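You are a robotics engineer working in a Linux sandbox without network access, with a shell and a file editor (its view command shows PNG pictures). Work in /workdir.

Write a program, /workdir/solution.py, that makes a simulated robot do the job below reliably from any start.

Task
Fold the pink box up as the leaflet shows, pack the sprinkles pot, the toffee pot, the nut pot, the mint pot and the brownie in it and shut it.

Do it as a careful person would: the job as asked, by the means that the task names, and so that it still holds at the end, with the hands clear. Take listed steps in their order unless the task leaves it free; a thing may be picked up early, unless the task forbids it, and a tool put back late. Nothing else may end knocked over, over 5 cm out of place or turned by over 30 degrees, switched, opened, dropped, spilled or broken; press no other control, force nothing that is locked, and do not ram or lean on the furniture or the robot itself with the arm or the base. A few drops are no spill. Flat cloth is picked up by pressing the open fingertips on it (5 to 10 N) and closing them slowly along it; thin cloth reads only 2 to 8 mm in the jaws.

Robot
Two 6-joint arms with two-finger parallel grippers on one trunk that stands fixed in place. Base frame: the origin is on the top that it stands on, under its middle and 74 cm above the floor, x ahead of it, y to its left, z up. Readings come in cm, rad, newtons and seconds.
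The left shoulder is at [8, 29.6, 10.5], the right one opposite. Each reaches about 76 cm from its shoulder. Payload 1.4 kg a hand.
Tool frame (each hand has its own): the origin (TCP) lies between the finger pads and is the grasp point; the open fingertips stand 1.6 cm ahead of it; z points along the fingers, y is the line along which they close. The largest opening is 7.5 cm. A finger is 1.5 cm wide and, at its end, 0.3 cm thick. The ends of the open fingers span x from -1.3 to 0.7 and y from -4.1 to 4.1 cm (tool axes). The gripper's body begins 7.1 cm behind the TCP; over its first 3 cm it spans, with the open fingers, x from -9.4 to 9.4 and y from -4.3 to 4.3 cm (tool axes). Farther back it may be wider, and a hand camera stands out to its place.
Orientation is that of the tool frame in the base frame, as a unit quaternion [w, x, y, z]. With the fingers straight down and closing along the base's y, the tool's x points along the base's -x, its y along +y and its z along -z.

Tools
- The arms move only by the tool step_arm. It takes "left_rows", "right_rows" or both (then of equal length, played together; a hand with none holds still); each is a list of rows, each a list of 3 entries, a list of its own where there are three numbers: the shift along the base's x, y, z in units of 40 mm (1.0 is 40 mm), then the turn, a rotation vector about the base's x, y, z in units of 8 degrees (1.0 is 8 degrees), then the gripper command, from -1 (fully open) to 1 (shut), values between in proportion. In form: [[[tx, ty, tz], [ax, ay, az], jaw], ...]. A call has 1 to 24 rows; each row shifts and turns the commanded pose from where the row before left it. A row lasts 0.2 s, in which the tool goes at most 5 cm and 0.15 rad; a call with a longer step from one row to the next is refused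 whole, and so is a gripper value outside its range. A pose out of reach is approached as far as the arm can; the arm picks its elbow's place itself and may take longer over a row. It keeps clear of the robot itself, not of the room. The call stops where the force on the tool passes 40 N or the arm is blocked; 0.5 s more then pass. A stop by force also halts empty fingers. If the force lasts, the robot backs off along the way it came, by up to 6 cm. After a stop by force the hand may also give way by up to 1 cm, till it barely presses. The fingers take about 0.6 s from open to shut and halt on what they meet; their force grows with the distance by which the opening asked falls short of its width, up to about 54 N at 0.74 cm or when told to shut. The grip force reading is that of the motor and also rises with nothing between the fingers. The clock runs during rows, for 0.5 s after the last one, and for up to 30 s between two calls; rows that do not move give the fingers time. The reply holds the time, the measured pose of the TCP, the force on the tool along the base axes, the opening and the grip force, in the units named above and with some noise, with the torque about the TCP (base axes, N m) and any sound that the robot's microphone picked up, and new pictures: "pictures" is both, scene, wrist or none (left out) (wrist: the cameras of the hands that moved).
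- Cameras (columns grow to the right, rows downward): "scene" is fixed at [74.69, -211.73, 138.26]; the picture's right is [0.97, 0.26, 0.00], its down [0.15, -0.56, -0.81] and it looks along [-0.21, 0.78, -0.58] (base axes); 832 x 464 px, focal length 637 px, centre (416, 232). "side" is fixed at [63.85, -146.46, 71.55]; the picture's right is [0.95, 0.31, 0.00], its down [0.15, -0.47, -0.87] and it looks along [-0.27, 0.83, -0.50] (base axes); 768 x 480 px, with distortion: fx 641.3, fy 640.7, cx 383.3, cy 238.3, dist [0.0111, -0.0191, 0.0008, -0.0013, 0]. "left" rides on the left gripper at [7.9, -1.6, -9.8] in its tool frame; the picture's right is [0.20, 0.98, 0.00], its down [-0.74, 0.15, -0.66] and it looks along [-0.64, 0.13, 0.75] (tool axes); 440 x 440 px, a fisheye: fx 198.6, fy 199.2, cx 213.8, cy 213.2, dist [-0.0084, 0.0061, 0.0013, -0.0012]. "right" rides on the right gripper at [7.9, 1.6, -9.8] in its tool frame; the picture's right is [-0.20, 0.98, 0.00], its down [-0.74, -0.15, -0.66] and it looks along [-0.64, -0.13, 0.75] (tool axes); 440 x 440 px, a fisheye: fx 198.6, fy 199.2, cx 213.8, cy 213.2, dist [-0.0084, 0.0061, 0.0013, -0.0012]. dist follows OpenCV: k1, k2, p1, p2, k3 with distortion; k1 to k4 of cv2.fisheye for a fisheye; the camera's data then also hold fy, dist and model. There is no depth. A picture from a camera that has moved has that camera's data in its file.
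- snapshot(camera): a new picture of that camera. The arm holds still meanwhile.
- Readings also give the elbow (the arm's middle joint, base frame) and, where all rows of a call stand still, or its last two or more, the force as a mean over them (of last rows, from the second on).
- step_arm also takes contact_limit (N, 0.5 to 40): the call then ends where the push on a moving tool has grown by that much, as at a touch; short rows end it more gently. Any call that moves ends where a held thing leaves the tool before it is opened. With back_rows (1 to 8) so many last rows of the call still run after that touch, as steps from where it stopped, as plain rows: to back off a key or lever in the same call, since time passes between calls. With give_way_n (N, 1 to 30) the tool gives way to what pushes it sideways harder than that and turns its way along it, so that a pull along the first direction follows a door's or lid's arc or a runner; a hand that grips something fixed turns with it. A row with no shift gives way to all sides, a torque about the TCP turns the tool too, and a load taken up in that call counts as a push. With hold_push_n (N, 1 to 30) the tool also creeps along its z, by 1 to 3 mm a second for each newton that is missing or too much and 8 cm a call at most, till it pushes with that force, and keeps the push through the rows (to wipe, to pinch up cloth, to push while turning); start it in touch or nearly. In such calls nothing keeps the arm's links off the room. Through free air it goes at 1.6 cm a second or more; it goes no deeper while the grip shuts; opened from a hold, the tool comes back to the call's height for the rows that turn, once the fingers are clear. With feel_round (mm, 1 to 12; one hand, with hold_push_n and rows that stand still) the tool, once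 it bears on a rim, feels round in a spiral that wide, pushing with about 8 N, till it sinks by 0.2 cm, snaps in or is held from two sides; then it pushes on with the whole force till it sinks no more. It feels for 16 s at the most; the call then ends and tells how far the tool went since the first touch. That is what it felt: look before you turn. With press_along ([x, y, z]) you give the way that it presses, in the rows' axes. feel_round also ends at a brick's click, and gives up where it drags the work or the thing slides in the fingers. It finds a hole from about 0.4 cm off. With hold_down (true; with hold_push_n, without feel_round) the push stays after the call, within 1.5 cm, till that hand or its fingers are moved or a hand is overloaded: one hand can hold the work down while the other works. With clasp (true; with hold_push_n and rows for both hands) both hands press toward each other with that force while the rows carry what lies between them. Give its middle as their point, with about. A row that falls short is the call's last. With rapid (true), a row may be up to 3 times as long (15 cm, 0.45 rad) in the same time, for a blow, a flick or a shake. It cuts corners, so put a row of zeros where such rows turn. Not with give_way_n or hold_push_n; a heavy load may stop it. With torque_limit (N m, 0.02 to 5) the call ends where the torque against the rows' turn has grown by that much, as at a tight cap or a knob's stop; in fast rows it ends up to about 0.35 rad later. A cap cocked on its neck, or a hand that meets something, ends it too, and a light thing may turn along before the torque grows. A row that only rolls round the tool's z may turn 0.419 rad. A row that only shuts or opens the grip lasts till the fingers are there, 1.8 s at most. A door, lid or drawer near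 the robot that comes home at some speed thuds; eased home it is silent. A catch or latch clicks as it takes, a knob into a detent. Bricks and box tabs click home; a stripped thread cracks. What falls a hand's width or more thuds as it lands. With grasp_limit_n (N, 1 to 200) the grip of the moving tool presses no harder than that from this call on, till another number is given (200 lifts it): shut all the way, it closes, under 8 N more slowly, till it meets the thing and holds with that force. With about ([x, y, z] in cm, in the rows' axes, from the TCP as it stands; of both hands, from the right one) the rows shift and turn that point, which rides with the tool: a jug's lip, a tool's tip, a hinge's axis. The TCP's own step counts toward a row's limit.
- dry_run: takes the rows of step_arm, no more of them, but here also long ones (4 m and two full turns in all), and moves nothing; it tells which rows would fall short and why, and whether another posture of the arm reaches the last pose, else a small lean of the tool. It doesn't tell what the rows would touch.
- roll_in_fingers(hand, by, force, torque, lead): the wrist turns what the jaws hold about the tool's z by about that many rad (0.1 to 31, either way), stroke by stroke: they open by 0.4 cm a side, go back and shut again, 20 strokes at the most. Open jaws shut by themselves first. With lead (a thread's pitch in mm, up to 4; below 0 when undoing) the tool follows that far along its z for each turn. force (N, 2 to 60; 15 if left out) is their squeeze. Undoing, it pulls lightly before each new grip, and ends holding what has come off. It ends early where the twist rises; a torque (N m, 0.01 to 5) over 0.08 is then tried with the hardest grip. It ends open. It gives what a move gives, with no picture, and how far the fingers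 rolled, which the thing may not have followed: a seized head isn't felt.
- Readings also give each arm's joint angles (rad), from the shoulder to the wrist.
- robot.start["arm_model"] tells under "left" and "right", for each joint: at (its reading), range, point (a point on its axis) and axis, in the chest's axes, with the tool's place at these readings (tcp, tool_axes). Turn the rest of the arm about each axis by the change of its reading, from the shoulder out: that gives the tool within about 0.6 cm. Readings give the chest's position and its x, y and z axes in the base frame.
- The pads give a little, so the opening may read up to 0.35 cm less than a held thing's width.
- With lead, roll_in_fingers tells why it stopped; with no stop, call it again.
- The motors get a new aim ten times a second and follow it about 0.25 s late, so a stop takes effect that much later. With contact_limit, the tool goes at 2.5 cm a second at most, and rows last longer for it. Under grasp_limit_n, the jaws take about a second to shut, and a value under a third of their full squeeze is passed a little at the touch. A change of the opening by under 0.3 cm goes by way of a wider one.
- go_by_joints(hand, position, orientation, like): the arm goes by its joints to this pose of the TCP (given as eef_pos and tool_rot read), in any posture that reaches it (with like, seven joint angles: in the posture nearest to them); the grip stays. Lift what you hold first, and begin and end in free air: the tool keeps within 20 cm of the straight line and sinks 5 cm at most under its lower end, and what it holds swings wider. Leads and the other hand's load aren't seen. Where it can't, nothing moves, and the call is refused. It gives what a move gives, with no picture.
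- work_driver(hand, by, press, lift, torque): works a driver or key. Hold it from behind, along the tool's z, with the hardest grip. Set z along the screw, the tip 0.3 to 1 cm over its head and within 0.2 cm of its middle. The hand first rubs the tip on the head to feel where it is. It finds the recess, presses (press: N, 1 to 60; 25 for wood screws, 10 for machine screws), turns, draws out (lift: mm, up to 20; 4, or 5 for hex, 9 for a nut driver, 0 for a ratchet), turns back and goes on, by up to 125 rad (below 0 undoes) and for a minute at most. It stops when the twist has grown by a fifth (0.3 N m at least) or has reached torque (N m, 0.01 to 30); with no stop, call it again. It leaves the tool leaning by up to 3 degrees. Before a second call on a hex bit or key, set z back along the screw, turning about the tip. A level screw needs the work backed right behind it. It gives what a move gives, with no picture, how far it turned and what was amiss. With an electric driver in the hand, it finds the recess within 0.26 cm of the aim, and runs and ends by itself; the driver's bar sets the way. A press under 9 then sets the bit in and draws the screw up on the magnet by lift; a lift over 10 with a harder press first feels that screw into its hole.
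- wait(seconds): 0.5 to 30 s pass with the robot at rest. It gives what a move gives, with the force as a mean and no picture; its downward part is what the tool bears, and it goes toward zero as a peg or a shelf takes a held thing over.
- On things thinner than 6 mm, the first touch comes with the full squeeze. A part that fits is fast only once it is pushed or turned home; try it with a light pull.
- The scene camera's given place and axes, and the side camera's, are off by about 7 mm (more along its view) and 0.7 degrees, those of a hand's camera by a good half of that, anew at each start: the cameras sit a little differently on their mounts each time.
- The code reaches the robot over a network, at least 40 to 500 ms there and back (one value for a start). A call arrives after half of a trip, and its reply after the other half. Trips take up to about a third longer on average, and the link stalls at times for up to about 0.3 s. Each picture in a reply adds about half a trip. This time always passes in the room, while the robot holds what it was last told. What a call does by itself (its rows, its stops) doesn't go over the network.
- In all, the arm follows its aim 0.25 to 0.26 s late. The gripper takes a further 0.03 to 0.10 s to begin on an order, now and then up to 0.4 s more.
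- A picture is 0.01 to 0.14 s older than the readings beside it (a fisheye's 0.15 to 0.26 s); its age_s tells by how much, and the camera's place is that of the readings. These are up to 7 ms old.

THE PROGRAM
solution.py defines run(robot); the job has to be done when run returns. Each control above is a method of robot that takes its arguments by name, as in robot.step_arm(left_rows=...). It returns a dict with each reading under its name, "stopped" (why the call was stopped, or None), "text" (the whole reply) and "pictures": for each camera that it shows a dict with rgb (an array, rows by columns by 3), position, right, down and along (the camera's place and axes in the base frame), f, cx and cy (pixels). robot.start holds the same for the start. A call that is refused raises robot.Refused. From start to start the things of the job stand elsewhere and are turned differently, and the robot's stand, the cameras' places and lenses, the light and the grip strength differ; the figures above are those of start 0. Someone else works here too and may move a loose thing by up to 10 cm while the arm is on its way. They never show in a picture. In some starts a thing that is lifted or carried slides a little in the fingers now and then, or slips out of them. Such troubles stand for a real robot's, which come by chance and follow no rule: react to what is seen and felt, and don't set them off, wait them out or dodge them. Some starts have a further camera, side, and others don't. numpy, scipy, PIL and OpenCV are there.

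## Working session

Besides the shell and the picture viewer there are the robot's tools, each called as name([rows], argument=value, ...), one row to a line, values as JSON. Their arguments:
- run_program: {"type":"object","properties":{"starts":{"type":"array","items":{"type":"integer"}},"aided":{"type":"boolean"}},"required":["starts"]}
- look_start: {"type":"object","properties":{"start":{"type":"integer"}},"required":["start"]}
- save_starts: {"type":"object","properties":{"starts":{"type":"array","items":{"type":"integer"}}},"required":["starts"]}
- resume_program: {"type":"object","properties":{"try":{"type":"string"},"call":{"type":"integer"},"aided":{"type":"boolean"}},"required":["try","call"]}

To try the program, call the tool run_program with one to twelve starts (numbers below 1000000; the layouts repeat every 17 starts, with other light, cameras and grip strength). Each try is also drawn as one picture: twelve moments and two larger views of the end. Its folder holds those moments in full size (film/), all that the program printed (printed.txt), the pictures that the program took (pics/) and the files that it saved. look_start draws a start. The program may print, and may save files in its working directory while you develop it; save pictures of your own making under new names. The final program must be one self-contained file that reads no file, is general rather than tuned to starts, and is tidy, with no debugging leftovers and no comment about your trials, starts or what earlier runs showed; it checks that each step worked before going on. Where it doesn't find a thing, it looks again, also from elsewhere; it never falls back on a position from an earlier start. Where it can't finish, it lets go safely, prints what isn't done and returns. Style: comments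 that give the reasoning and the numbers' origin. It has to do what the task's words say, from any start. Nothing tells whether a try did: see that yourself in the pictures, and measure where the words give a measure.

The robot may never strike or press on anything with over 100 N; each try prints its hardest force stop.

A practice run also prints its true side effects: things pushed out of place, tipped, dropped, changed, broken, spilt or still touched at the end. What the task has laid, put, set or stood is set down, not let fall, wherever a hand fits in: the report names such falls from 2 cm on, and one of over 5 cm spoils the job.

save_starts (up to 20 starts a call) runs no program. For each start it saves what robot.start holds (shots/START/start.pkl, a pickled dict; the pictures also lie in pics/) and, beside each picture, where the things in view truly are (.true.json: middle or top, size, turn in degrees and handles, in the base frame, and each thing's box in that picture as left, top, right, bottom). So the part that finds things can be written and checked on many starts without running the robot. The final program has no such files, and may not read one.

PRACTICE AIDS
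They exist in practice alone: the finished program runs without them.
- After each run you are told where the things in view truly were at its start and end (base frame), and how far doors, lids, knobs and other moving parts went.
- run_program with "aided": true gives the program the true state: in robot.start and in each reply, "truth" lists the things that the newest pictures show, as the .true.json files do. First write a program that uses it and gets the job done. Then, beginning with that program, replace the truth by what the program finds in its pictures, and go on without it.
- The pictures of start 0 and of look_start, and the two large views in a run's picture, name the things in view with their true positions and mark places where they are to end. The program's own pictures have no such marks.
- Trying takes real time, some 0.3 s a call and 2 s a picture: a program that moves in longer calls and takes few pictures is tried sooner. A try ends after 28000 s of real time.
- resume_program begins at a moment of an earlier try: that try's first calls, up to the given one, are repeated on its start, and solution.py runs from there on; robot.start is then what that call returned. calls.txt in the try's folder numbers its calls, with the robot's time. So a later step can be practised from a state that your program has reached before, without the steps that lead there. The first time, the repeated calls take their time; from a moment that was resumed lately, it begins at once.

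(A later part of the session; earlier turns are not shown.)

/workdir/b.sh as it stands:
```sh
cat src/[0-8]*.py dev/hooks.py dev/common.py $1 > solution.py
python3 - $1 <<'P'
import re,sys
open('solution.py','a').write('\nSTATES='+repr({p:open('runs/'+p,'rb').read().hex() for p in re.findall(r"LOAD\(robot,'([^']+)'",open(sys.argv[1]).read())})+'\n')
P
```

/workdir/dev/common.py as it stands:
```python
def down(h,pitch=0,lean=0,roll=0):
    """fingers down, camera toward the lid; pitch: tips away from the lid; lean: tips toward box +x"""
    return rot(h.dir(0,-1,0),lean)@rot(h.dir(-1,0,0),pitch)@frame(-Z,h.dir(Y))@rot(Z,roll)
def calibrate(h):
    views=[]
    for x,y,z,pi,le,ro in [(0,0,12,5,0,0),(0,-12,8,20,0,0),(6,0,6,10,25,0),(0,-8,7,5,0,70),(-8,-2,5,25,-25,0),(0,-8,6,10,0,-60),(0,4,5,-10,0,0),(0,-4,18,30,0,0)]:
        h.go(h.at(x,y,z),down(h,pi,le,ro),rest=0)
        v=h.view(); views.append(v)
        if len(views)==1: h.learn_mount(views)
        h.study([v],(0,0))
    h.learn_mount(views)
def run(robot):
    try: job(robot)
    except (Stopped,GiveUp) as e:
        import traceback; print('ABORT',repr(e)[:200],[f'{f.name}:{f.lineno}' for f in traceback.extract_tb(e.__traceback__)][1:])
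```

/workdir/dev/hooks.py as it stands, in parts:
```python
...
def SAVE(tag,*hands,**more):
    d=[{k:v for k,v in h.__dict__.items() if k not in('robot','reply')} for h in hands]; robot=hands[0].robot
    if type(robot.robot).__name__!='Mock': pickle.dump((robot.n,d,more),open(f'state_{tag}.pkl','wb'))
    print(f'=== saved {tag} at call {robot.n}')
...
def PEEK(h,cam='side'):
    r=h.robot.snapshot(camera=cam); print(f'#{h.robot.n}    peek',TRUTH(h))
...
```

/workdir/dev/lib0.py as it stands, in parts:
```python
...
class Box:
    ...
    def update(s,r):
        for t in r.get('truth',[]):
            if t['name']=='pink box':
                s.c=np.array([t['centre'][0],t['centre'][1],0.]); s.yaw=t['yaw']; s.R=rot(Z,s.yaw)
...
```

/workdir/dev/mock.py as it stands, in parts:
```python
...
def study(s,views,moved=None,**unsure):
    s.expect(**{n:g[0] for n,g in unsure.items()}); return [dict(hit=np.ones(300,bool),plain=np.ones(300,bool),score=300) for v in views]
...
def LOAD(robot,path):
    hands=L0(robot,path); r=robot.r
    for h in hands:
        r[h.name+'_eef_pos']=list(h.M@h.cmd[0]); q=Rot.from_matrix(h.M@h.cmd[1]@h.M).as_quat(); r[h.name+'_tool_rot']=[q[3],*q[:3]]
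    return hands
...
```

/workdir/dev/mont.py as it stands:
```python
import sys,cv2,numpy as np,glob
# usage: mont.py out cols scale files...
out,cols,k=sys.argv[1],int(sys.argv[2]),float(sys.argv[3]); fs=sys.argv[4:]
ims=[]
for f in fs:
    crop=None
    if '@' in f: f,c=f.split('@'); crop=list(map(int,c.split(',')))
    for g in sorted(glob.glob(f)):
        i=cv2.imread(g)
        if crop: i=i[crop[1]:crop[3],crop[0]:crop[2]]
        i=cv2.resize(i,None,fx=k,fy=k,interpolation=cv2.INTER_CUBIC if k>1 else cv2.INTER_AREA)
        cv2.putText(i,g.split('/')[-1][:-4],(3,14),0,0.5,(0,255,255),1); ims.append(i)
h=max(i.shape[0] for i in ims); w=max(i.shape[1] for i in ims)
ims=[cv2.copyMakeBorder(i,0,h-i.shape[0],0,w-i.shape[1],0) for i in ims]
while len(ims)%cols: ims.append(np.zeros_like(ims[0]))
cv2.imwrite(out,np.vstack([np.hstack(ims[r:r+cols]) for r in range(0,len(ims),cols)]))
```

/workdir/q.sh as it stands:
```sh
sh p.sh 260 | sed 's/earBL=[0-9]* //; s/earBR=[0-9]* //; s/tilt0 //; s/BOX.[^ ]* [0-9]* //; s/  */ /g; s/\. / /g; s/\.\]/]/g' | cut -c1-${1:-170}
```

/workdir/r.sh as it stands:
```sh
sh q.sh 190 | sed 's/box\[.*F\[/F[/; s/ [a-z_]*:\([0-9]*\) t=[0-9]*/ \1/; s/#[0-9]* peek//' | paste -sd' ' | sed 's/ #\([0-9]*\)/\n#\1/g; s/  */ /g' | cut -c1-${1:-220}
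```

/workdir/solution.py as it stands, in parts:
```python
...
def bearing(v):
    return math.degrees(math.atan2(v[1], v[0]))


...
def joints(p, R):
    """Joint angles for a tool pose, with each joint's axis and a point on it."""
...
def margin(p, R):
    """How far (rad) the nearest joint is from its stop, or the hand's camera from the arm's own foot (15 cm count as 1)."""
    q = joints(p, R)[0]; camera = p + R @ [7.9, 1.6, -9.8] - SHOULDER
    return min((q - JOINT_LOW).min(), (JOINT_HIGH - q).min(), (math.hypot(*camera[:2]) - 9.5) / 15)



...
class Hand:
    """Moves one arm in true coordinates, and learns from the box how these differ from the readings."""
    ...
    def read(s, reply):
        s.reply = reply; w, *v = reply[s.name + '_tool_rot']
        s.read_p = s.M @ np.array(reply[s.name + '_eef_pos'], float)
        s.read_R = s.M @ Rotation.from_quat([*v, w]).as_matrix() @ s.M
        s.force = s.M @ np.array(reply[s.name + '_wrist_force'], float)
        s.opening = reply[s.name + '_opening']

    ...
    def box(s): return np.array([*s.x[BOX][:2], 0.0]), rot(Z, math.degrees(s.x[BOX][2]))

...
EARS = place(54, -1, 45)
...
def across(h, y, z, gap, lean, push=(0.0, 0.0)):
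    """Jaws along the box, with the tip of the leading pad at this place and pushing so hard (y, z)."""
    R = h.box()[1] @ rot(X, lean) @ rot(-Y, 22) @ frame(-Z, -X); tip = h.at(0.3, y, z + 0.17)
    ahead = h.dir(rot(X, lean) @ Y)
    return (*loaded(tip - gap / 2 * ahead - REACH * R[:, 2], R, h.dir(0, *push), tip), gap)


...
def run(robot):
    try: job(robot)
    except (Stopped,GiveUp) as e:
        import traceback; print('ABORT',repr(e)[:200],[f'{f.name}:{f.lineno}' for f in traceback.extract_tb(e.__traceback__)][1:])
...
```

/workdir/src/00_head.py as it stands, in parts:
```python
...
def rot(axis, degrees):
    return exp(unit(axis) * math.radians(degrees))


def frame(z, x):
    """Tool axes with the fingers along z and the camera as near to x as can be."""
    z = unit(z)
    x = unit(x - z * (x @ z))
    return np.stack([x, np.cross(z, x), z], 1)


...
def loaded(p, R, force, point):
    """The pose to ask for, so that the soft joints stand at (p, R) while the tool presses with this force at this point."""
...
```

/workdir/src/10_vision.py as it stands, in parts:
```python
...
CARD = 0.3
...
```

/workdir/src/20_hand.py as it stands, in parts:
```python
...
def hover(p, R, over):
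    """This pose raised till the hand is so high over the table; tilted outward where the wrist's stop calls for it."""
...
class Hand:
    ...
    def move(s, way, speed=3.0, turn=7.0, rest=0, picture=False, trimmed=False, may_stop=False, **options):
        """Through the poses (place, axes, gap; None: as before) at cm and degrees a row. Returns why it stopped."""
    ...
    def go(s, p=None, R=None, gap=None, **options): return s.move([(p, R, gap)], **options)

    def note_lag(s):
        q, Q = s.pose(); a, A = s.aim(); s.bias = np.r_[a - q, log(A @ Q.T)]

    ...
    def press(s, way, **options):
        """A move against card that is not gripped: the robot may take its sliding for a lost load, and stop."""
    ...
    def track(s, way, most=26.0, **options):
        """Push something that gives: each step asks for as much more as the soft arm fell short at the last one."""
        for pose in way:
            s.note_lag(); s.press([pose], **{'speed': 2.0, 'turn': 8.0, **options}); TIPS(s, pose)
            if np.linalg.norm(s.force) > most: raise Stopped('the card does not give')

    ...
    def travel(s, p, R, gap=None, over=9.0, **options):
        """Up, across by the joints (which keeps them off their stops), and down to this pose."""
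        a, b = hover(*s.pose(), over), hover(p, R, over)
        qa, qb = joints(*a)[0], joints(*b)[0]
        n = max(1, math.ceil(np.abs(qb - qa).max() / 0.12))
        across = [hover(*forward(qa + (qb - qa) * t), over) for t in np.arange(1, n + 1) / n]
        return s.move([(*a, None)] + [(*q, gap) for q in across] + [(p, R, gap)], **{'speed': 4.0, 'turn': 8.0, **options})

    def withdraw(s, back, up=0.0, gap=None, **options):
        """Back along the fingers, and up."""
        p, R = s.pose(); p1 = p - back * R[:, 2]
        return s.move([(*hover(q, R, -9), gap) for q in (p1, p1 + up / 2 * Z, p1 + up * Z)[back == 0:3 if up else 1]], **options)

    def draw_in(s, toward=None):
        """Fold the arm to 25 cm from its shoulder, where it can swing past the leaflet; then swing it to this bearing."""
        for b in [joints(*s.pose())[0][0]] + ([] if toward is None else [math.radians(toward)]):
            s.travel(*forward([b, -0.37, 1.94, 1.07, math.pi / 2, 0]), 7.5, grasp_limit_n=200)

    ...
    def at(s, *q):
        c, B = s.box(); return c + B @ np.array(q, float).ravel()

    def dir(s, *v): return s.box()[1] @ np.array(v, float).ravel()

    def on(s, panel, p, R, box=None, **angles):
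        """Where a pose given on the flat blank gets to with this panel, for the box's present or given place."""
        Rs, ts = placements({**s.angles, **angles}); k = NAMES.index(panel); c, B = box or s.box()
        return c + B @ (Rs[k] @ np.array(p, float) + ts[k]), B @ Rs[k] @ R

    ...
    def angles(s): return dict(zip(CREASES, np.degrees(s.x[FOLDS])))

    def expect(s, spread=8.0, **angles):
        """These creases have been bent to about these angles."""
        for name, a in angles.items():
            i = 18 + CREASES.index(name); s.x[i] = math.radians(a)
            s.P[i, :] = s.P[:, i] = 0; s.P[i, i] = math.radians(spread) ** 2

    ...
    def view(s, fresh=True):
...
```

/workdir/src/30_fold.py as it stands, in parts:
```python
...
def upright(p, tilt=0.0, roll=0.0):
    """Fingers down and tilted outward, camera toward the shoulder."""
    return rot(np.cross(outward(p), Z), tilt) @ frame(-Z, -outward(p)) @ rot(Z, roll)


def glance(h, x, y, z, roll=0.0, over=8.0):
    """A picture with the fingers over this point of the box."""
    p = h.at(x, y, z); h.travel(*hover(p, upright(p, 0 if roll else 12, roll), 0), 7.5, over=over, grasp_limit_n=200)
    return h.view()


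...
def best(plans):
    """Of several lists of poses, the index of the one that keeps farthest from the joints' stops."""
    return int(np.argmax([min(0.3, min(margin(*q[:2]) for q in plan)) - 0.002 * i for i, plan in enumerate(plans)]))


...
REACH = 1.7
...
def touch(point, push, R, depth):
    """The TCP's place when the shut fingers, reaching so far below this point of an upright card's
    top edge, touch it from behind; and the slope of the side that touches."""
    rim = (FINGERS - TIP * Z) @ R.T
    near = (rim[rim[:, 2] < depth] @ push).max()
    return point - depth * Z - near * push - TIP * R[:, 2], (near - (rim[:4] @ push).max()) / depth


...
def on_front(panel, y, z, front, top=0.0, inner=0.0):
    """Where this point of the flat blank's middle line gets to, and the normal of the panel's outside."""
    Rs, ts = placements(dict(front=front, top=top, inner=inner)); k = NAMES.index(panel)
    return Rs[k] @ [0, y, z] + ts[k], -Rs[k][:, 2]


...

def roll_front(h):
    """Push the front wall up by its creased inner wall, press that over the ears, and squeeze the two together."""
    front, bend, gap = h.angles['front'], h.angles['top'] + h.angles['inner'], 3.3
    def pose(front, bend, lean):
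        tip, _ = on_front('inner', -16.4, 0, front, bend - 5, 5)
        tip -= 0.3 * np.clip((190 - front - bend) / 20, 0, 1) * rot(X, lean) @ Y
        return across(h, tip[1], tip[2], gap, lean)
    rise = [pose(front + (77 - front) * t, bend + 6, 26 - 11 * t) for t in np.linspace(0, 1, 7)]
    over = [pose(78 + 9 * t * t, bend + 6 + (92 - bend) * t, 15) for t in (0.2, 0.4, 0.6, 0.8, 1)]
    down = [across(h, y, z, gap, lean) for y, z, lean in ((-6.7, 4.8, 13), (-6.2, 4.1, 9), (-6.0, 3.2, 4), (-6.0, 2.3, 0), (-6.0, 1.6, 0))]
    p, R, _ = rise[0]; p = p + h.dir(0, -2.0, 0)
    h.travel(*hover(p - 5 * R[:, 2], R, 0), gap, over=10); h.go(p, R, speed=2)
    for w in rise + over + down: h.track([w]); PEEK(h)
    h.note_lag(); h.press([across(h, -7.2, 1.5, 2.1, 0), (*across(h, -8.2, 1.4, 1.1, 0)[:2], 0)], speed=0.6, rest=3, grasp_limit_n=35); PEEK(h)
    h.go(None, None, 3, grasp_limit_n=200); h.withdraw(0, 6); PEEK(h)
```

View /workdir/m.png

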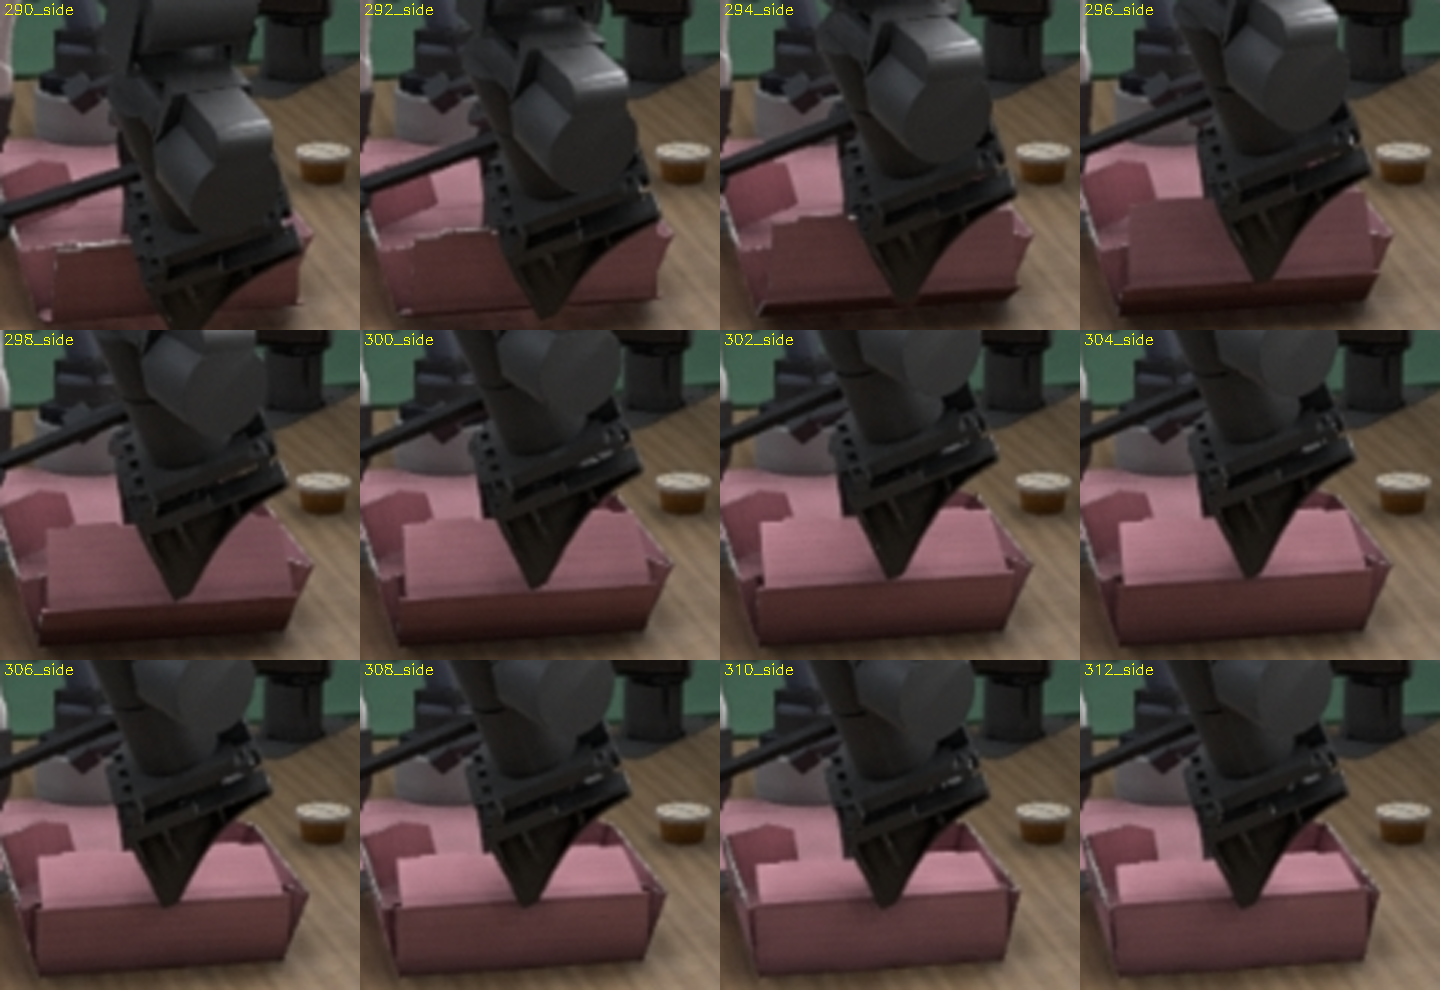

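```bash
cd /workdir
cat dev/mock.py | head -50; cat > /tmp/c.py <<'E'
import pickle,sys
exec(open('solution.py').read().split('def run(robot)')[0])
n,d,more=pickle.load(open('runs/046_start3/state_c.pkl','rb'))
class R0: 
    start=dict(right_tool_rot=[0,0,1,0],right_eef_pos=[30,-30,10],right_wrist_force=[0,0,0],right_opening=7)
h=Hand(R0,'right'); h.__dict__.update(d[0]); print(h.box()[0],bearing(h.box()[1][:,0]),h.angles)
B=h.box()[1]
for lean in (15,8,0,-8,-15):
    a=across(h,-7.5,5.8,3.3,lean); b=across(h,-7.5,5.8,3.3,lean,(0,-10)); c=across(h,-7.5,5.8,3.3,lean,(3,0))
    print(lean,B.T@(b[0]-a[0]),B.T@(c[0]-a[0]),margin(*a[:2]),joints(*a[:2])[0])
E
python3 /tmp/c.py
```

```text
import sys,copy; sys.path.insert(0,'dev'); sys.path.insert(0,'.')
import numpy as np, cam
from scipy.spatial.transform import Rotation as Rot
import io,contextlib,solution
class Mock:
    mock=1
    class Refused(Exception): pass
    def __init__(s,n,box=None):
        s.start=cam.start(n); s.start['truth']=list(cam.truth(n).values()); s.r=dict(s.start); s.r['text']=''; s.r['stopped']=None
        if box:
            for t in s.start['truth']:
                if t['name']=='pink box': t['centre']=[box[0],box[1],0.2]; t['yaw']=box[2]
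    def step_arm(s,**kw):
        s.r=dict(s.r)
        for h in ('left','right'):
            for t,a,j in kw.get(h+'_rows') or []:
                assert np.linalg.norm(t)*4<=5 and np.linalg.norm(a)*8<=8.59,(t,a)
                s.r[h+'_eef_pos']=list(np.array(s.r[h+'_eef_pos'])+4*np.array(t))
                q=s.r[h+'_tool_rot']; q=(Rot.from_rotvec(np.radians(a)*8)*Rot.from_quat([q[1],q[2],q[3],q[0]])).as_quat()
                s.r[h+'_tool_rot']=[q[3],q[0],q[1],q[2]]; s.r[h+'_opening']=max(0.25,round((1-j)*3.75,2)); s.r[h+'_grip_force']=10
        return s.r
    def snapshot(s,**kw): return s.r
    def wait(s,**kw): return s.r
def study(s,views,moved=None,**unsure):
    s.expect(**{n:g[0] for n,g in unsure.items()}); return [dict(hit=np.ones(300,bool),plain=np.ones(300,bool),score=300) for v in views]
solution.Hand.study=study; solution.Hand.learn_mount=lambda s,v:None
L0=solution.LOAD
def LOAD(robot,path):
    hands=L0(robot,path); r=robot.r
    for h in hands:
        r[h.name+'_eef_pos']=list(h.M@h.cmd[0]); q=Rot.from_matrix(h.M@h.cmd[1]@h.M).as_quat(); r[h.name+'_tool_rot']=[q[3],*q[:3]]
    return hands
solution.LOAD=LOAD
f=io.StringIO()
try:
    with contextlib.redirect_stdout(f): solution.run(Mock(int(sys.argv[1]),list(map(float,sys.argv[2:])) or None))
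finally:
    for l in f.getvalue().split('\n'):
        if '!!' in l or 'ABORT' in l or l.startswith('plan'): print(l)
print('mock done')
[ 24.02 -28.76   0.  ] 40.736687602851156 {'front': np.float64(11.012952951448488), 'top': np.float64(60.5569710894463), 'inner': np.float64(-0.13008514923455775), 'back': np.float64(0.059156657945008684), 'lid': np.float64(0.0873256656248933), 'flap': np.float64(-0.005934015488397395), 'sideL': np.float64(74.89820250757475), 'earFL': np.float64(62.94148585281023), 'earBL': np.float64(79.34140835133128), 'wingL': np.float64(0.03189748099936987), 'sideR': np.float64(75.62367054502656), 'earFR': np.float64(60.352675109746954), 'earBR': np.float64(74.31678050497136), 'wingR': np.float64(0.011875261614854353)}
15 [-0.26 -0.74 -0.5 ] [-0.18  1.05  0.16] 0.3841327939191719 [-0.41  0.05  2.    1.15  1.11 -1.08]
8 [-0.36 -0.32 -0.4 ] [-0.19  1.09  0.04] 0.483286945800911 [-0.37 -0.06  2.08  1.05  1.17 -1.04]
0 [-0.5   0.18 -0.41] [-0.2   1.09 -0.11] 0.5924927545456304 [-0.32 -0.19  2.18  0.94  1.24 -1.  ]
-8 [-0.65  0.65 -0.55] [-0.2   1.04 -0.25] 0.5386233693907104 [-0.26 -0.32  2.29  0.84  1.33 -0.95]
-15 [-0.78  0.99 -0.76] [-0.19  0.95 -0.35] 0.4781382379589324 [-0.19 -0.42  2.37  0.75  1.43 -0.92]
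```

```bash
cd /workdir && python3 - <<'E'
import re
s=open('src/30_fold.py').read()
a=s.index('def roll_front(h):')
s=s[:a]+'''def square_side(h, side, y=-6.0):
    """Push a side wall upright and let it come back slowly: the crease's friction then keeps it as steep as it can rest."""
    wall = 'side' + 'LR'[side > 0]
    def path(tilt, roll):
        way, slopes = [], []
        for a in np.linspace(52, 104, 7):
            point, _ = h.on(wall, (side * 13.8, y, 0), np.eye(3), **{wall: a}); R = upright(point, tilt, roll)
            p, slope = touch(point, h.dir(-side * X), R, 1.4)
            way.append((p, R, 0)); slopes.append(slope)
        return min(0.2, min(margin(*q[:2]) for q in [(way[0][0] + 3.5 * Z, way[0][1])] + way)) - 0.2 * np.mean(slopes) - 0.0005 * abs(tilt), way
    _, way = max((path(tilt, roll) for tilt in (-30, -20, -10, 0, 10, 20) for roll in range(-100, 101, 20)), key=lambda w: w[0])
    p, R, _ = way[0]
    h.travel(p + 3.5 * Z, R, 0, grasp_limit_n=200)
    h.move(way, speed=1.5, rest=1); PEEK(h)
    h.move(way[-2:1:-1], speed=0.2); PEEK(h)
    h.withdraw(0, 5)


def roll_front(h):
    """Push the front wall up by its creased inner wall, press that over the ears, and squeeze the two together."""
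    front, bend, gap = h.angles['front'], h.angles['top'] + h.angles['inner'], 3.3
    def pose(front, bend, lean):
        tip, _ = on_front('inner', -16.4, 0, front, bend - 8, 8)
        tip -= 0.3 * np.clip((190 - front - bend) / 20, 0, 1) * rot(X, lean) @ Y
        return across(h, tip[1], tip[2], gap, lean)
    rise = [pose(front + (52 - front) * t, bend + 6, 26 - 13 * t) for t in np.linspace(0, 1, 5)]
    over = [pose(*w) for w in ((60, 76, 8), (67, 86, 4), (73, 95, 3), (77, 103, 3), (84, 103, 3), (89, 110, 3))]
    down = [across(h, y, z, gap, lean) for y, z, lean in ((-6.2, 4.1, 3), (-6.0, 3.2, 2), (-6.0, 2.3, 0), (-6.0, 1.6, 0))]
    p, R, _ = rise[0]; p = p + h.dir(0, -2.0, 0)
    h.travel(*hover(p - 5 * R[:, 2], R, 0), gap, over=10); h.go(p, R, speed=2)
    for w in rise + over + down: h.track([w]); PEEK(h)
    h.note_lag(); h.press([across(h, -7.2, 1.5, 2.1, 0), (*across(h, -8.2, 1.4, 1.1, 0)[:2], 0)], speed=0.6, rest=3, grasp_limit_n=35); PEEK(h)
    h.go(None, None, 3, grasp_limit_n=200); h.withdraw(0, 6); PEEK(h)
'''
open('src/30_fold.py','w').write(s)
E
cat > dev/e1.py <<'E'
def job(robot):
    h,g=LOAD(robot,'046_start3/state_c.pkl')
    square_side(h,-1); square_side(h,1)
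    SAVE('a',h,g)
    roll_front(h)
    SAVE('d',h,g)
E
sh b.sh dev/e1.py; python3 dev/mock.py 3
```

```text
mock done
```

resume_program(try="046_start3", call=234, aided=true)

```text
start 3: the program ran to its end; ended at 517 s after 36 calls; force stops 0; side effects: kit box is still touched; kit box inner is still touched; picture: runs/051_start3/film.png
truly, at the start (base frame, cm): pink box middle [28.0, -39.6, 0.2], turned 65.0 degrees; sprinkles pot middle [63.9, -45.2, 1.4], turned -133.0 degrees; pink box inside top [27.8, -39.6, 0.3], turned 65.0 degrees; toffee pot middle [25.9, -4.9, 1.4], turned -165.0 degrees; nut pot middle [50.9, -29.2, 1.4], turned 129.0 degrees; mint pot middle [53.1, -51.7, 1.4], turned 152.0 degrees; brownie middle [54.9, -60.0, 1.2], turned -46.0 degrees; pink box left side middle [23.2, -49.8, 0.2], turned to 0.0 degrees (shut 90.0, open 0.0); pink box left back ear middle [12.6, -44.8, 0.2], turned to 0.0 degrees (shut 90.0, open 0.0); black shaft seal middle [28.3, 15.6, 0.7], turned -43.0 degrees; pink box left front ear middle [33.8, -54.8, 0.2], turned to -0.0 degrees (shut 90.0, open 0.0); pink box back wall middle [17.4, -34.6, 0.2], turned to -0.0 degrees (shut 90.0, open 0.0); pink box left lid wing middle [2.6, -39.0, 0.2], turned to 0.0 degrees (shut 90.0, open 0.0); pink box front wall middle [38.6, -44.6, 0.2], turned to -0.0 degrees (shut 90.0, open 0.0); pink box lid middle [7.2, -29.9, 0.2], turned to 0.0 degrees (shut 90.0, open 0.0); pink box wall top middle [41.2, -45.9, 0.2], turned to -0.0 degrees (shut 90.0, open 0.0)
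truly, at the end (base frame, cm): pink box middle [23.2, -29.3, 0.1], turned 40.0 degrees; sprinkles pot middle [63.9, -45.2, 1.4], turned -133.0 degrees; pink box inside top [23.1, -29.2, 0.3], turned 40.0 degrees; toffee pot middle [25.2, -2.5, 1.4], turned 168.0 degrees; nut pot middle [50.9, -29.2, 1.4], turned 129.0 degrees; mint pot middle [54.5, -53.9, 1.4], turned 150.0 degrees; brownie middle [54.9, -60.0, 1.2], turned -46.0 degrees; pink box wall top middle [29.6, -36.9, 5.2], turned to 96.3 degrees (shut 90.0, open 0.0); pink box inner wall middle [27.8, -34.7, 5.2], turned to 6.9 degrees (shut 90.0, open 0.0); pink box front wall middle [29.5, -36.7, 2.7], turned to 77.2 degrees (shut 90.0, open 0.0); pink box back wall middle [15.6, -20.4, 0.2], turned to 0.1 degrees (shut 90.0, open 0.0); pink box right back ear middle [21.4, -18.1, 2.7], turned to 72.1 degrees (shut 90.0, open 0.0); pink box left back ear middle [12.5, -25.8, 2.7], turned to 73.8 degrees (shut 90.0, open 0.0); pink box left front ear middle [23.5, -38.9, 2.7], turned to 115.2 degrees (shut 90.0, open 0.0); pink box right side middle [29.8, -23.7, 2.7], turned to 90.3 degrees (shut 90.0, open 0.0); pink box left side middle [16.6, -34.9, 2.7], turned to 90.2 degrees (shut 90.0, open 0.0)
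truly, parts that move: pink box left side turns from 90 (shut) to 0 (open) degrees: 0 at the start, 0 to 92 on the way, 90.2 at the end; pink box left back ear turns from 90 (shut) to 0 (open) degrees: 0 at the start, 0 to 73.9 on the way, 73.8 at the end; pink box left front ear turns from 90 (shut) to 0 (open) degrees: -0 at the start, -0 to 115.2 on the way, 115.2 at the end; pink box back wall turns from 90 (shut) to 0 (open) degrees: -0 at the start, -0 to 0.1 on the way, 0.1 at the end; pink box left lid wing turns from 90 (shut) to 0 (open) degrees: 0 at the start, 0 to 0 on the way, 0 at the end; pink box front wall turns from 90 (shut) to 0 (open) degrees: -0 at the start, -0 to 77.2 on the way, 77.2 at the end; pink box lid turns from 90 (shut) to 0 (open) degrees: 0 at the start, -0.1 to 0 on the way, -0.1 at the end; pink box wall top turns from 90 (shut) to 0 (open) degrees: -0 at the start, -0 to 96.3 on the way, 96.3 at the end
. -0.] o=3.29/3.30 g=0.0  
      tips [  0.5 -16.3   4.9] [  0.5 -13.2   5.7] off [ 0.2 -0.3  0. ] [ 0.2 -0.3 -0. ]
#257    peek BOX[23.2,-29.3,0.2] 40 tilt0 earBL=74 earBR=72 earFL=68 earFR=64 front=38 inner=5 sideR=71 top=56
#258r roll_front:890  t=511 box[ -0.22 -13.99   7.49] err[ 0.32 -0.63  0.09] r[-1.3 -1.   0.9] F[ 0. -3.  1.] o=3.29/3.30 g=0.0  
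      tips [  0.4 -15.3   5.6] [  0.4 -12.    6.3] off [ 0.1 -0.2  0.1] [ 0.1 -0.2  0. ]
#259    peek BOX[23.2,-29.3,0.2] 40 tilt0 earBL=74 earBR=72 earFL=73 earFR=68 front=47 inner=5 sideR=67 top=62
#260r roll_front:890  t=512 box[ -0.42 -12.59   7.81] err[ 0.22 -0.71  0.2 ] r[-1.4 -1.3  1. ] F[ 1. -3.  2.] o=3.31/3.30 g=0.0  
      tips [  0.2 -14.    6. ] [  0.2 -10.7   6.5] off [-0.1 -0.1  0.1] [-0.1 -0.1  0.1]
#261    peek BOX[23.2,-29.3,0.2] 40 tilt0 earBL=74 earBR=72 earFL=76 earFR=75 front=53 inner=6 sideR=67 top=74
#262r roll_front:890  t=513 box[ -0.38 -11.7    7.83] err[ 0.17 -0.97  0.37] r[-2.6 -0.8  1.4] F[-2. -3.  6.] o=3.31/3.30 g=0.1  
      tips [  0.2 -13.3   6.2] [  0.2 -10.    6.3] off [-0.1 -0.3  0.2] [-0.1 -0.3  0.1]
#263    peek BOX[23.2,-29.3,0.2] 40 tilt0 earBL=74 earBR=72 earFL=78 earFR=83 front=57 inner=7 sideR=69 top=80
#264r roll_front:890  t=514 box[ -0.4  -11.73   7.63] err[ 0.1  -2.04  0.63] r[-5.5 -0.3  1.3] F[-3. -5. 16.] o=3.24/3.30 g=0.1  
      tips [  0.2 -13.4   6.1] [  0.2 -10.1   6.1] off [-0.1 -1.1  0.3] [-0.1 -1.2  0.2]
#265    peek BOX[23.2,-29.3,0.1] 40 tilt0 earBL=74 earBR=72 earFL=77 earFR=82 front=53 inner=7 sideR=71 top=84
#266r roll_front:890  t=515 box[ -0.38 -11.36   7.17] err[ 0.04 -3.32  0.77] r[-9.2  0.4  1.5] F[-7. -8. 19.] o=3.25/3.30 g=0.2  
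      tips [  0.2 -13.    5.6] [ 0.2 -9.8  5.6] off [-0.1 -1.4  0.2] [-0.1 -1.4  0. ]
#267    peek BOX[23.2,-29.3,0.1] 40 tilt0 earBL=74 earBR=72 earFL=83 earFR=90 front=53 inner=7 sideR=74 top=91
#268r roll_front:890  t=516 box[-0.44 -9.16  6.63] err[-0.07 -3.14  0.51] r[-8.9  0.2  1.3] F[-5. -7. 23.] o=3.21/3.30 g=0.1  
      tips [  0.2 -10.7   5. ] [ 0.2 -7.5  5.1] off [-0.1  0.2 -0.3] [-0.1  0.1 -0.2]
#269    peek BOX[23.2,-29.3,0.1] 40 tilt0 earBL=74 earBR=72 earFL=115 earFR=128 front=77 inner=7 sideR=90 top=96
#270r roll_front:890  t=517 box[-0.39 -9.07  6.6 ] err[-0.13 -3.31  0.65] r[-9.1  0.7  1.6] F[ -8. -10.  28.] o=3.25/3.30 g=0.0  
      tips [  0.2 -10.6   4.9] [ 0.2 -7.4  5.1] off [-0.1 -0.2  0.1] [-0.1 -0.2  0.1]
ABORT Stopped('the card does not give') ['job:1006', 'roll_front:890', 'track:474']
```

```bash
cd /workdir && sh r.sh | head -14; python3 dev/mont.py m.png 4 3 'runs/051_start3/pics/*_side.png@320,180,440,290'
```

```text
runs/051_start3 23:19:40
#235r 872 F[-0 -0 1] o=0.03/0.00 g=44.0 
#236r 873 F[-4 -0 -0] o=0.03/0.00 g=43.4 earFL=62 inner=5 sideL=92 sideR=65 top=53
#238r 874 F[-1 -0 1] o=0.03/0.00 g=44.4 earFL=63 front=11 inner=5 sideL=75 sideR=65 top=53
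#240r 875 F[ 1 0 -1] o=0.03/0.00 g=43.9 
#242r 872 F[-0 0 0] o=0.03/0.00 g=44.1 
#243r 873 F[ 5 -0 4] o=0.03/0.00 g=43.9 earFR=61 inner=5 sideL=75 sideR=92 top=53
#245r 874 F[-3 0 0] o=0.03/0.00 g=43.7 earFR=61 front=11 inner=5 sideL=75 sideR=75 top=52
#247r 875 F[ 0 -0 -1] o=0.03/0.00 g=42.9 === saved a at call 247
#248r 889 F[-1 2 -1] o=3.31/3.30 g=0.0 
#249r 889 F[ 1 -1 1] o=3.31/3.30 g=0.1 
#250r 890 F[ 0 -3 -0] o=3.31/3.30 g=0.0 tips [ 0.2 -18.1 1.4] [ 0.2 -15.1 2.9] off [-0.1 0 -0.3] [-0.1 0 -0.3] earFL=63 earFR=61 front=16 inner=5 sideR=75 top=54
#252r 890 F[ 2 -3 -0] o=3.31/3.30 g=0.1 tips [ 0.5 -17.6 2.9] [ 0.5 -14.5 4.2] off [0.2 0 0 ] [0.2 0 0 ] earFL=63 earFR=61 front=24 inner=5 sideR=75 top=54
#254r 890 F[ 1 -3 0] o=3.31/3.30 g=0.1 tips [ 0.5 -17.1 3.9] [ 0.5 -14 5 ] off [ 0.2 -0.3 -0.1] [ 0.2 -0.3 -0.1] earFL=63 earFR=61 front=30 inner=5 sideR=74 top=54
```

View /workdir/m.png

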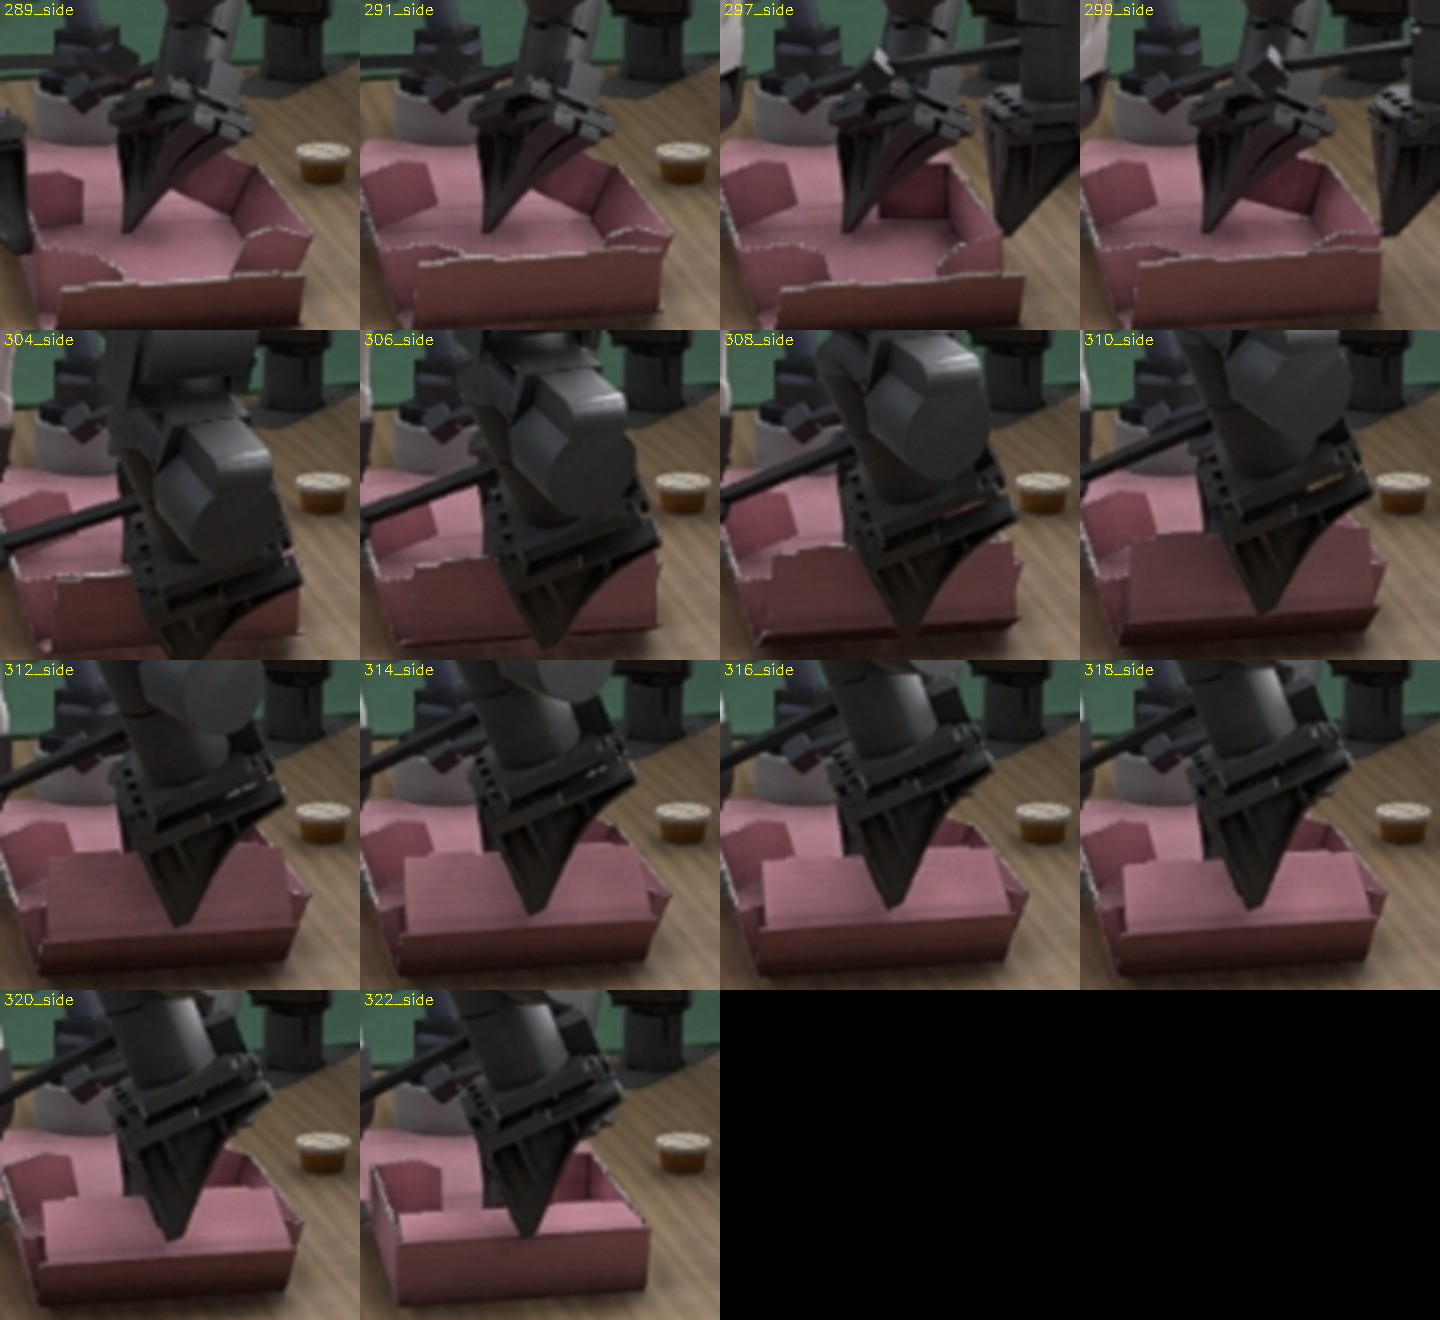

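```bash
cd /workdir
python3 - <<'E'
s=open('src/30_fold.py').read()
a=s.index('def roll_front(h):')
s=s[:a]+'''def hold_side(g, y=2.0, force=12):
    """The other hand takes its near side wall, stands it upright and presses it on the table."""
    def pose(pitch, cam, **angle):
        return g.on('sideL', (-(13.8 + REACH - 2.8), y, CARD / 2), frame(rot(Z, -pitch) @ X, cam), **angle)
    grips = [(pitch, cam) for pitch in (20, 25, 30, 35) for cam in (Y, -Y)]
    grip = grips[best([[pose(*w), pose(*w, sideL=90)] for w in grips])]
    q, Q = pose(*grip)
    g.travel(q - 4 * Q[:, 2], Q, 4.0, grasp_limit_n=200); g.go(q, Q, speed=1.5); g.note_lag()
    g.go(q, Q, 0, rest=2, trimmed=True)
    q, Q = pose(*grip, sideL=92)
    g.move([(q, Q, 0), (*loaded(q, Q, -force * Z, g.at(-8.65, y, 0)), 0)], speed=0.7, turn=3, rest=2, trimmed=True)


def roll_front(h):
    """Push the front wall up by its creased inner wall, press that over the ears, and squeeze the two together."""
    front, bend, gap = h.angles['front'], h.angles['top'] + h.angles['inner'], 3.3
    def pose(front, bend, lean):
        tip, _ = on_front('inner', -16.4, 0, front, bend - 8, 8)
        tip -= 0.3 * np.clip((190 - front - bend) / 20, 0, 1) * rot(X, lean) @ Y
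        return across(h, tip[1], tip[2], gap, lean)
    rise = [pose(front + (92 - front) * t, bend - 12 * t, 26 - 20 * t) for t in np.linspace(0, 1, 8)]
    over = [pose(92, bend, 3) for bend in (65, 80, 92, 105)]
    down = [across(h, y, z, gap, lean) for y, z, lean in ((-6.2, 4.1, 3), (-6.0, 3.2, 2), (-6.0, 2.3, 0), (-6.0, 1.6, 0))]
    p, R, _ = rise[0]; p = p + h.dir(0, -2.0, 0)
    h.travel(*hover(p - 5 * R[:, 2], R, 0), gap, over=10); h.go(p, R, speed=2)
    for w in rise + over + down: h.track([w], most=32); PEEK(h)
    h.note_lag(); h.press([across(h, -7.2, 1.5, 2.1, 0), (*across(h, -8.2, 1.4, 1.1, 0)[:2], 0)], speed=0.6, rest=3, grasp_limit_n=35); PEEK(h)
    h.go(None, None, 3, grasp_limit_n=200); h.withdraw(0, 6); PEEK(h)
'''
open('src/30_fold.py','w').write(s)
E
cat > dev/e1.py <<'E'
def job(robot):
    h,g=LOAD(robot,'051_start3/state_a.pkl')
    p,R=g.pose(); g.go(p+.5*Z,R,speed=1,turn=3); g.withdraw(3,6,7.5)
    g.expect(3,sideL=75,sideR=75); g.study([g.view()],(.2,.3))
    hold_side(g); PEEK(h)
    h.study([glance(h,-2,-13,11,60)],(.5,1),sideR=(90,))
    SAVE('a',h,g)
    roll_front(h)
    SAVE('d',h,g)
E
sh b.sh dev/e1.py; python3 dev/mock.py 3
```

```text
   !! other arm 0.2 5 4 hold_side:885
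   !! other arm -0.6 5 4 hold_side:885
   !! other arm -0.6 5 4 hold_side:886
   !! other arm -0.6 5 4 hold_side:888
   !! other arm 2.2 4 5 job:1020
   !! other arm 4.4 6 5 view:537
   !! other arm 4.9 5 5 roll_front:903
   !! other arm 4.5 5 5 roll_front:903
   !! other arm 4.3 5 5 roll_front:903
   !! other arm 3.5 5 5 roll_front:903
   !! other arm 3.0 5 5 roll_front:903
   !! other arm 2.5 5 5 roll_front:903
   !! other arm 2.5 5 5 roll_front:903
   !! other arm 3.1 5 5 roll_front:904
   !! other arm 3.6 5 5 roll_front:904
   !! other arm 3.6 5 5 roll_front:905
   !! other arm 3.8 5 5 roll_front:905
mock done
```

```bash
cd /workdir && sed -i 's/def hold_side(g, y=2.0/def hold_side(g, y=5.0/' src/30_fold.py && cat > dev/e1.py <<'E'
def job(robot):
    h,g=LOAD(robot,'051_start3/state_a.pkl')
    h.draw_in(-50)
    p,R=g.pose(); g.go(p+.5*Z,R,speed=1,turn=3); g.withdraw(3,6,7.5)
    g.expect(3,sideL=75,sideR=75); g.study([g.view()],(.2,.3))
    hold_side(g); PEEK(h)
    h.study([glance(h,-2,-13,11,60)],(.5,1),sideR=(90,))
    SAVE('a',h,g)
    roll_front(h)
    SAVE('d',h,g)
E
sh b.sh dev/e1.py; python3 dev/mock.py 3
```

```text
   !! other arm 4.8 5 5 roll_front:903
   !! other arm 4.3 5 5 roll_front:903
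   !! other arm 4.3 5 5 roll_front:903
   !! other arm 4.9 5 5 roll_front:904
mock done
```

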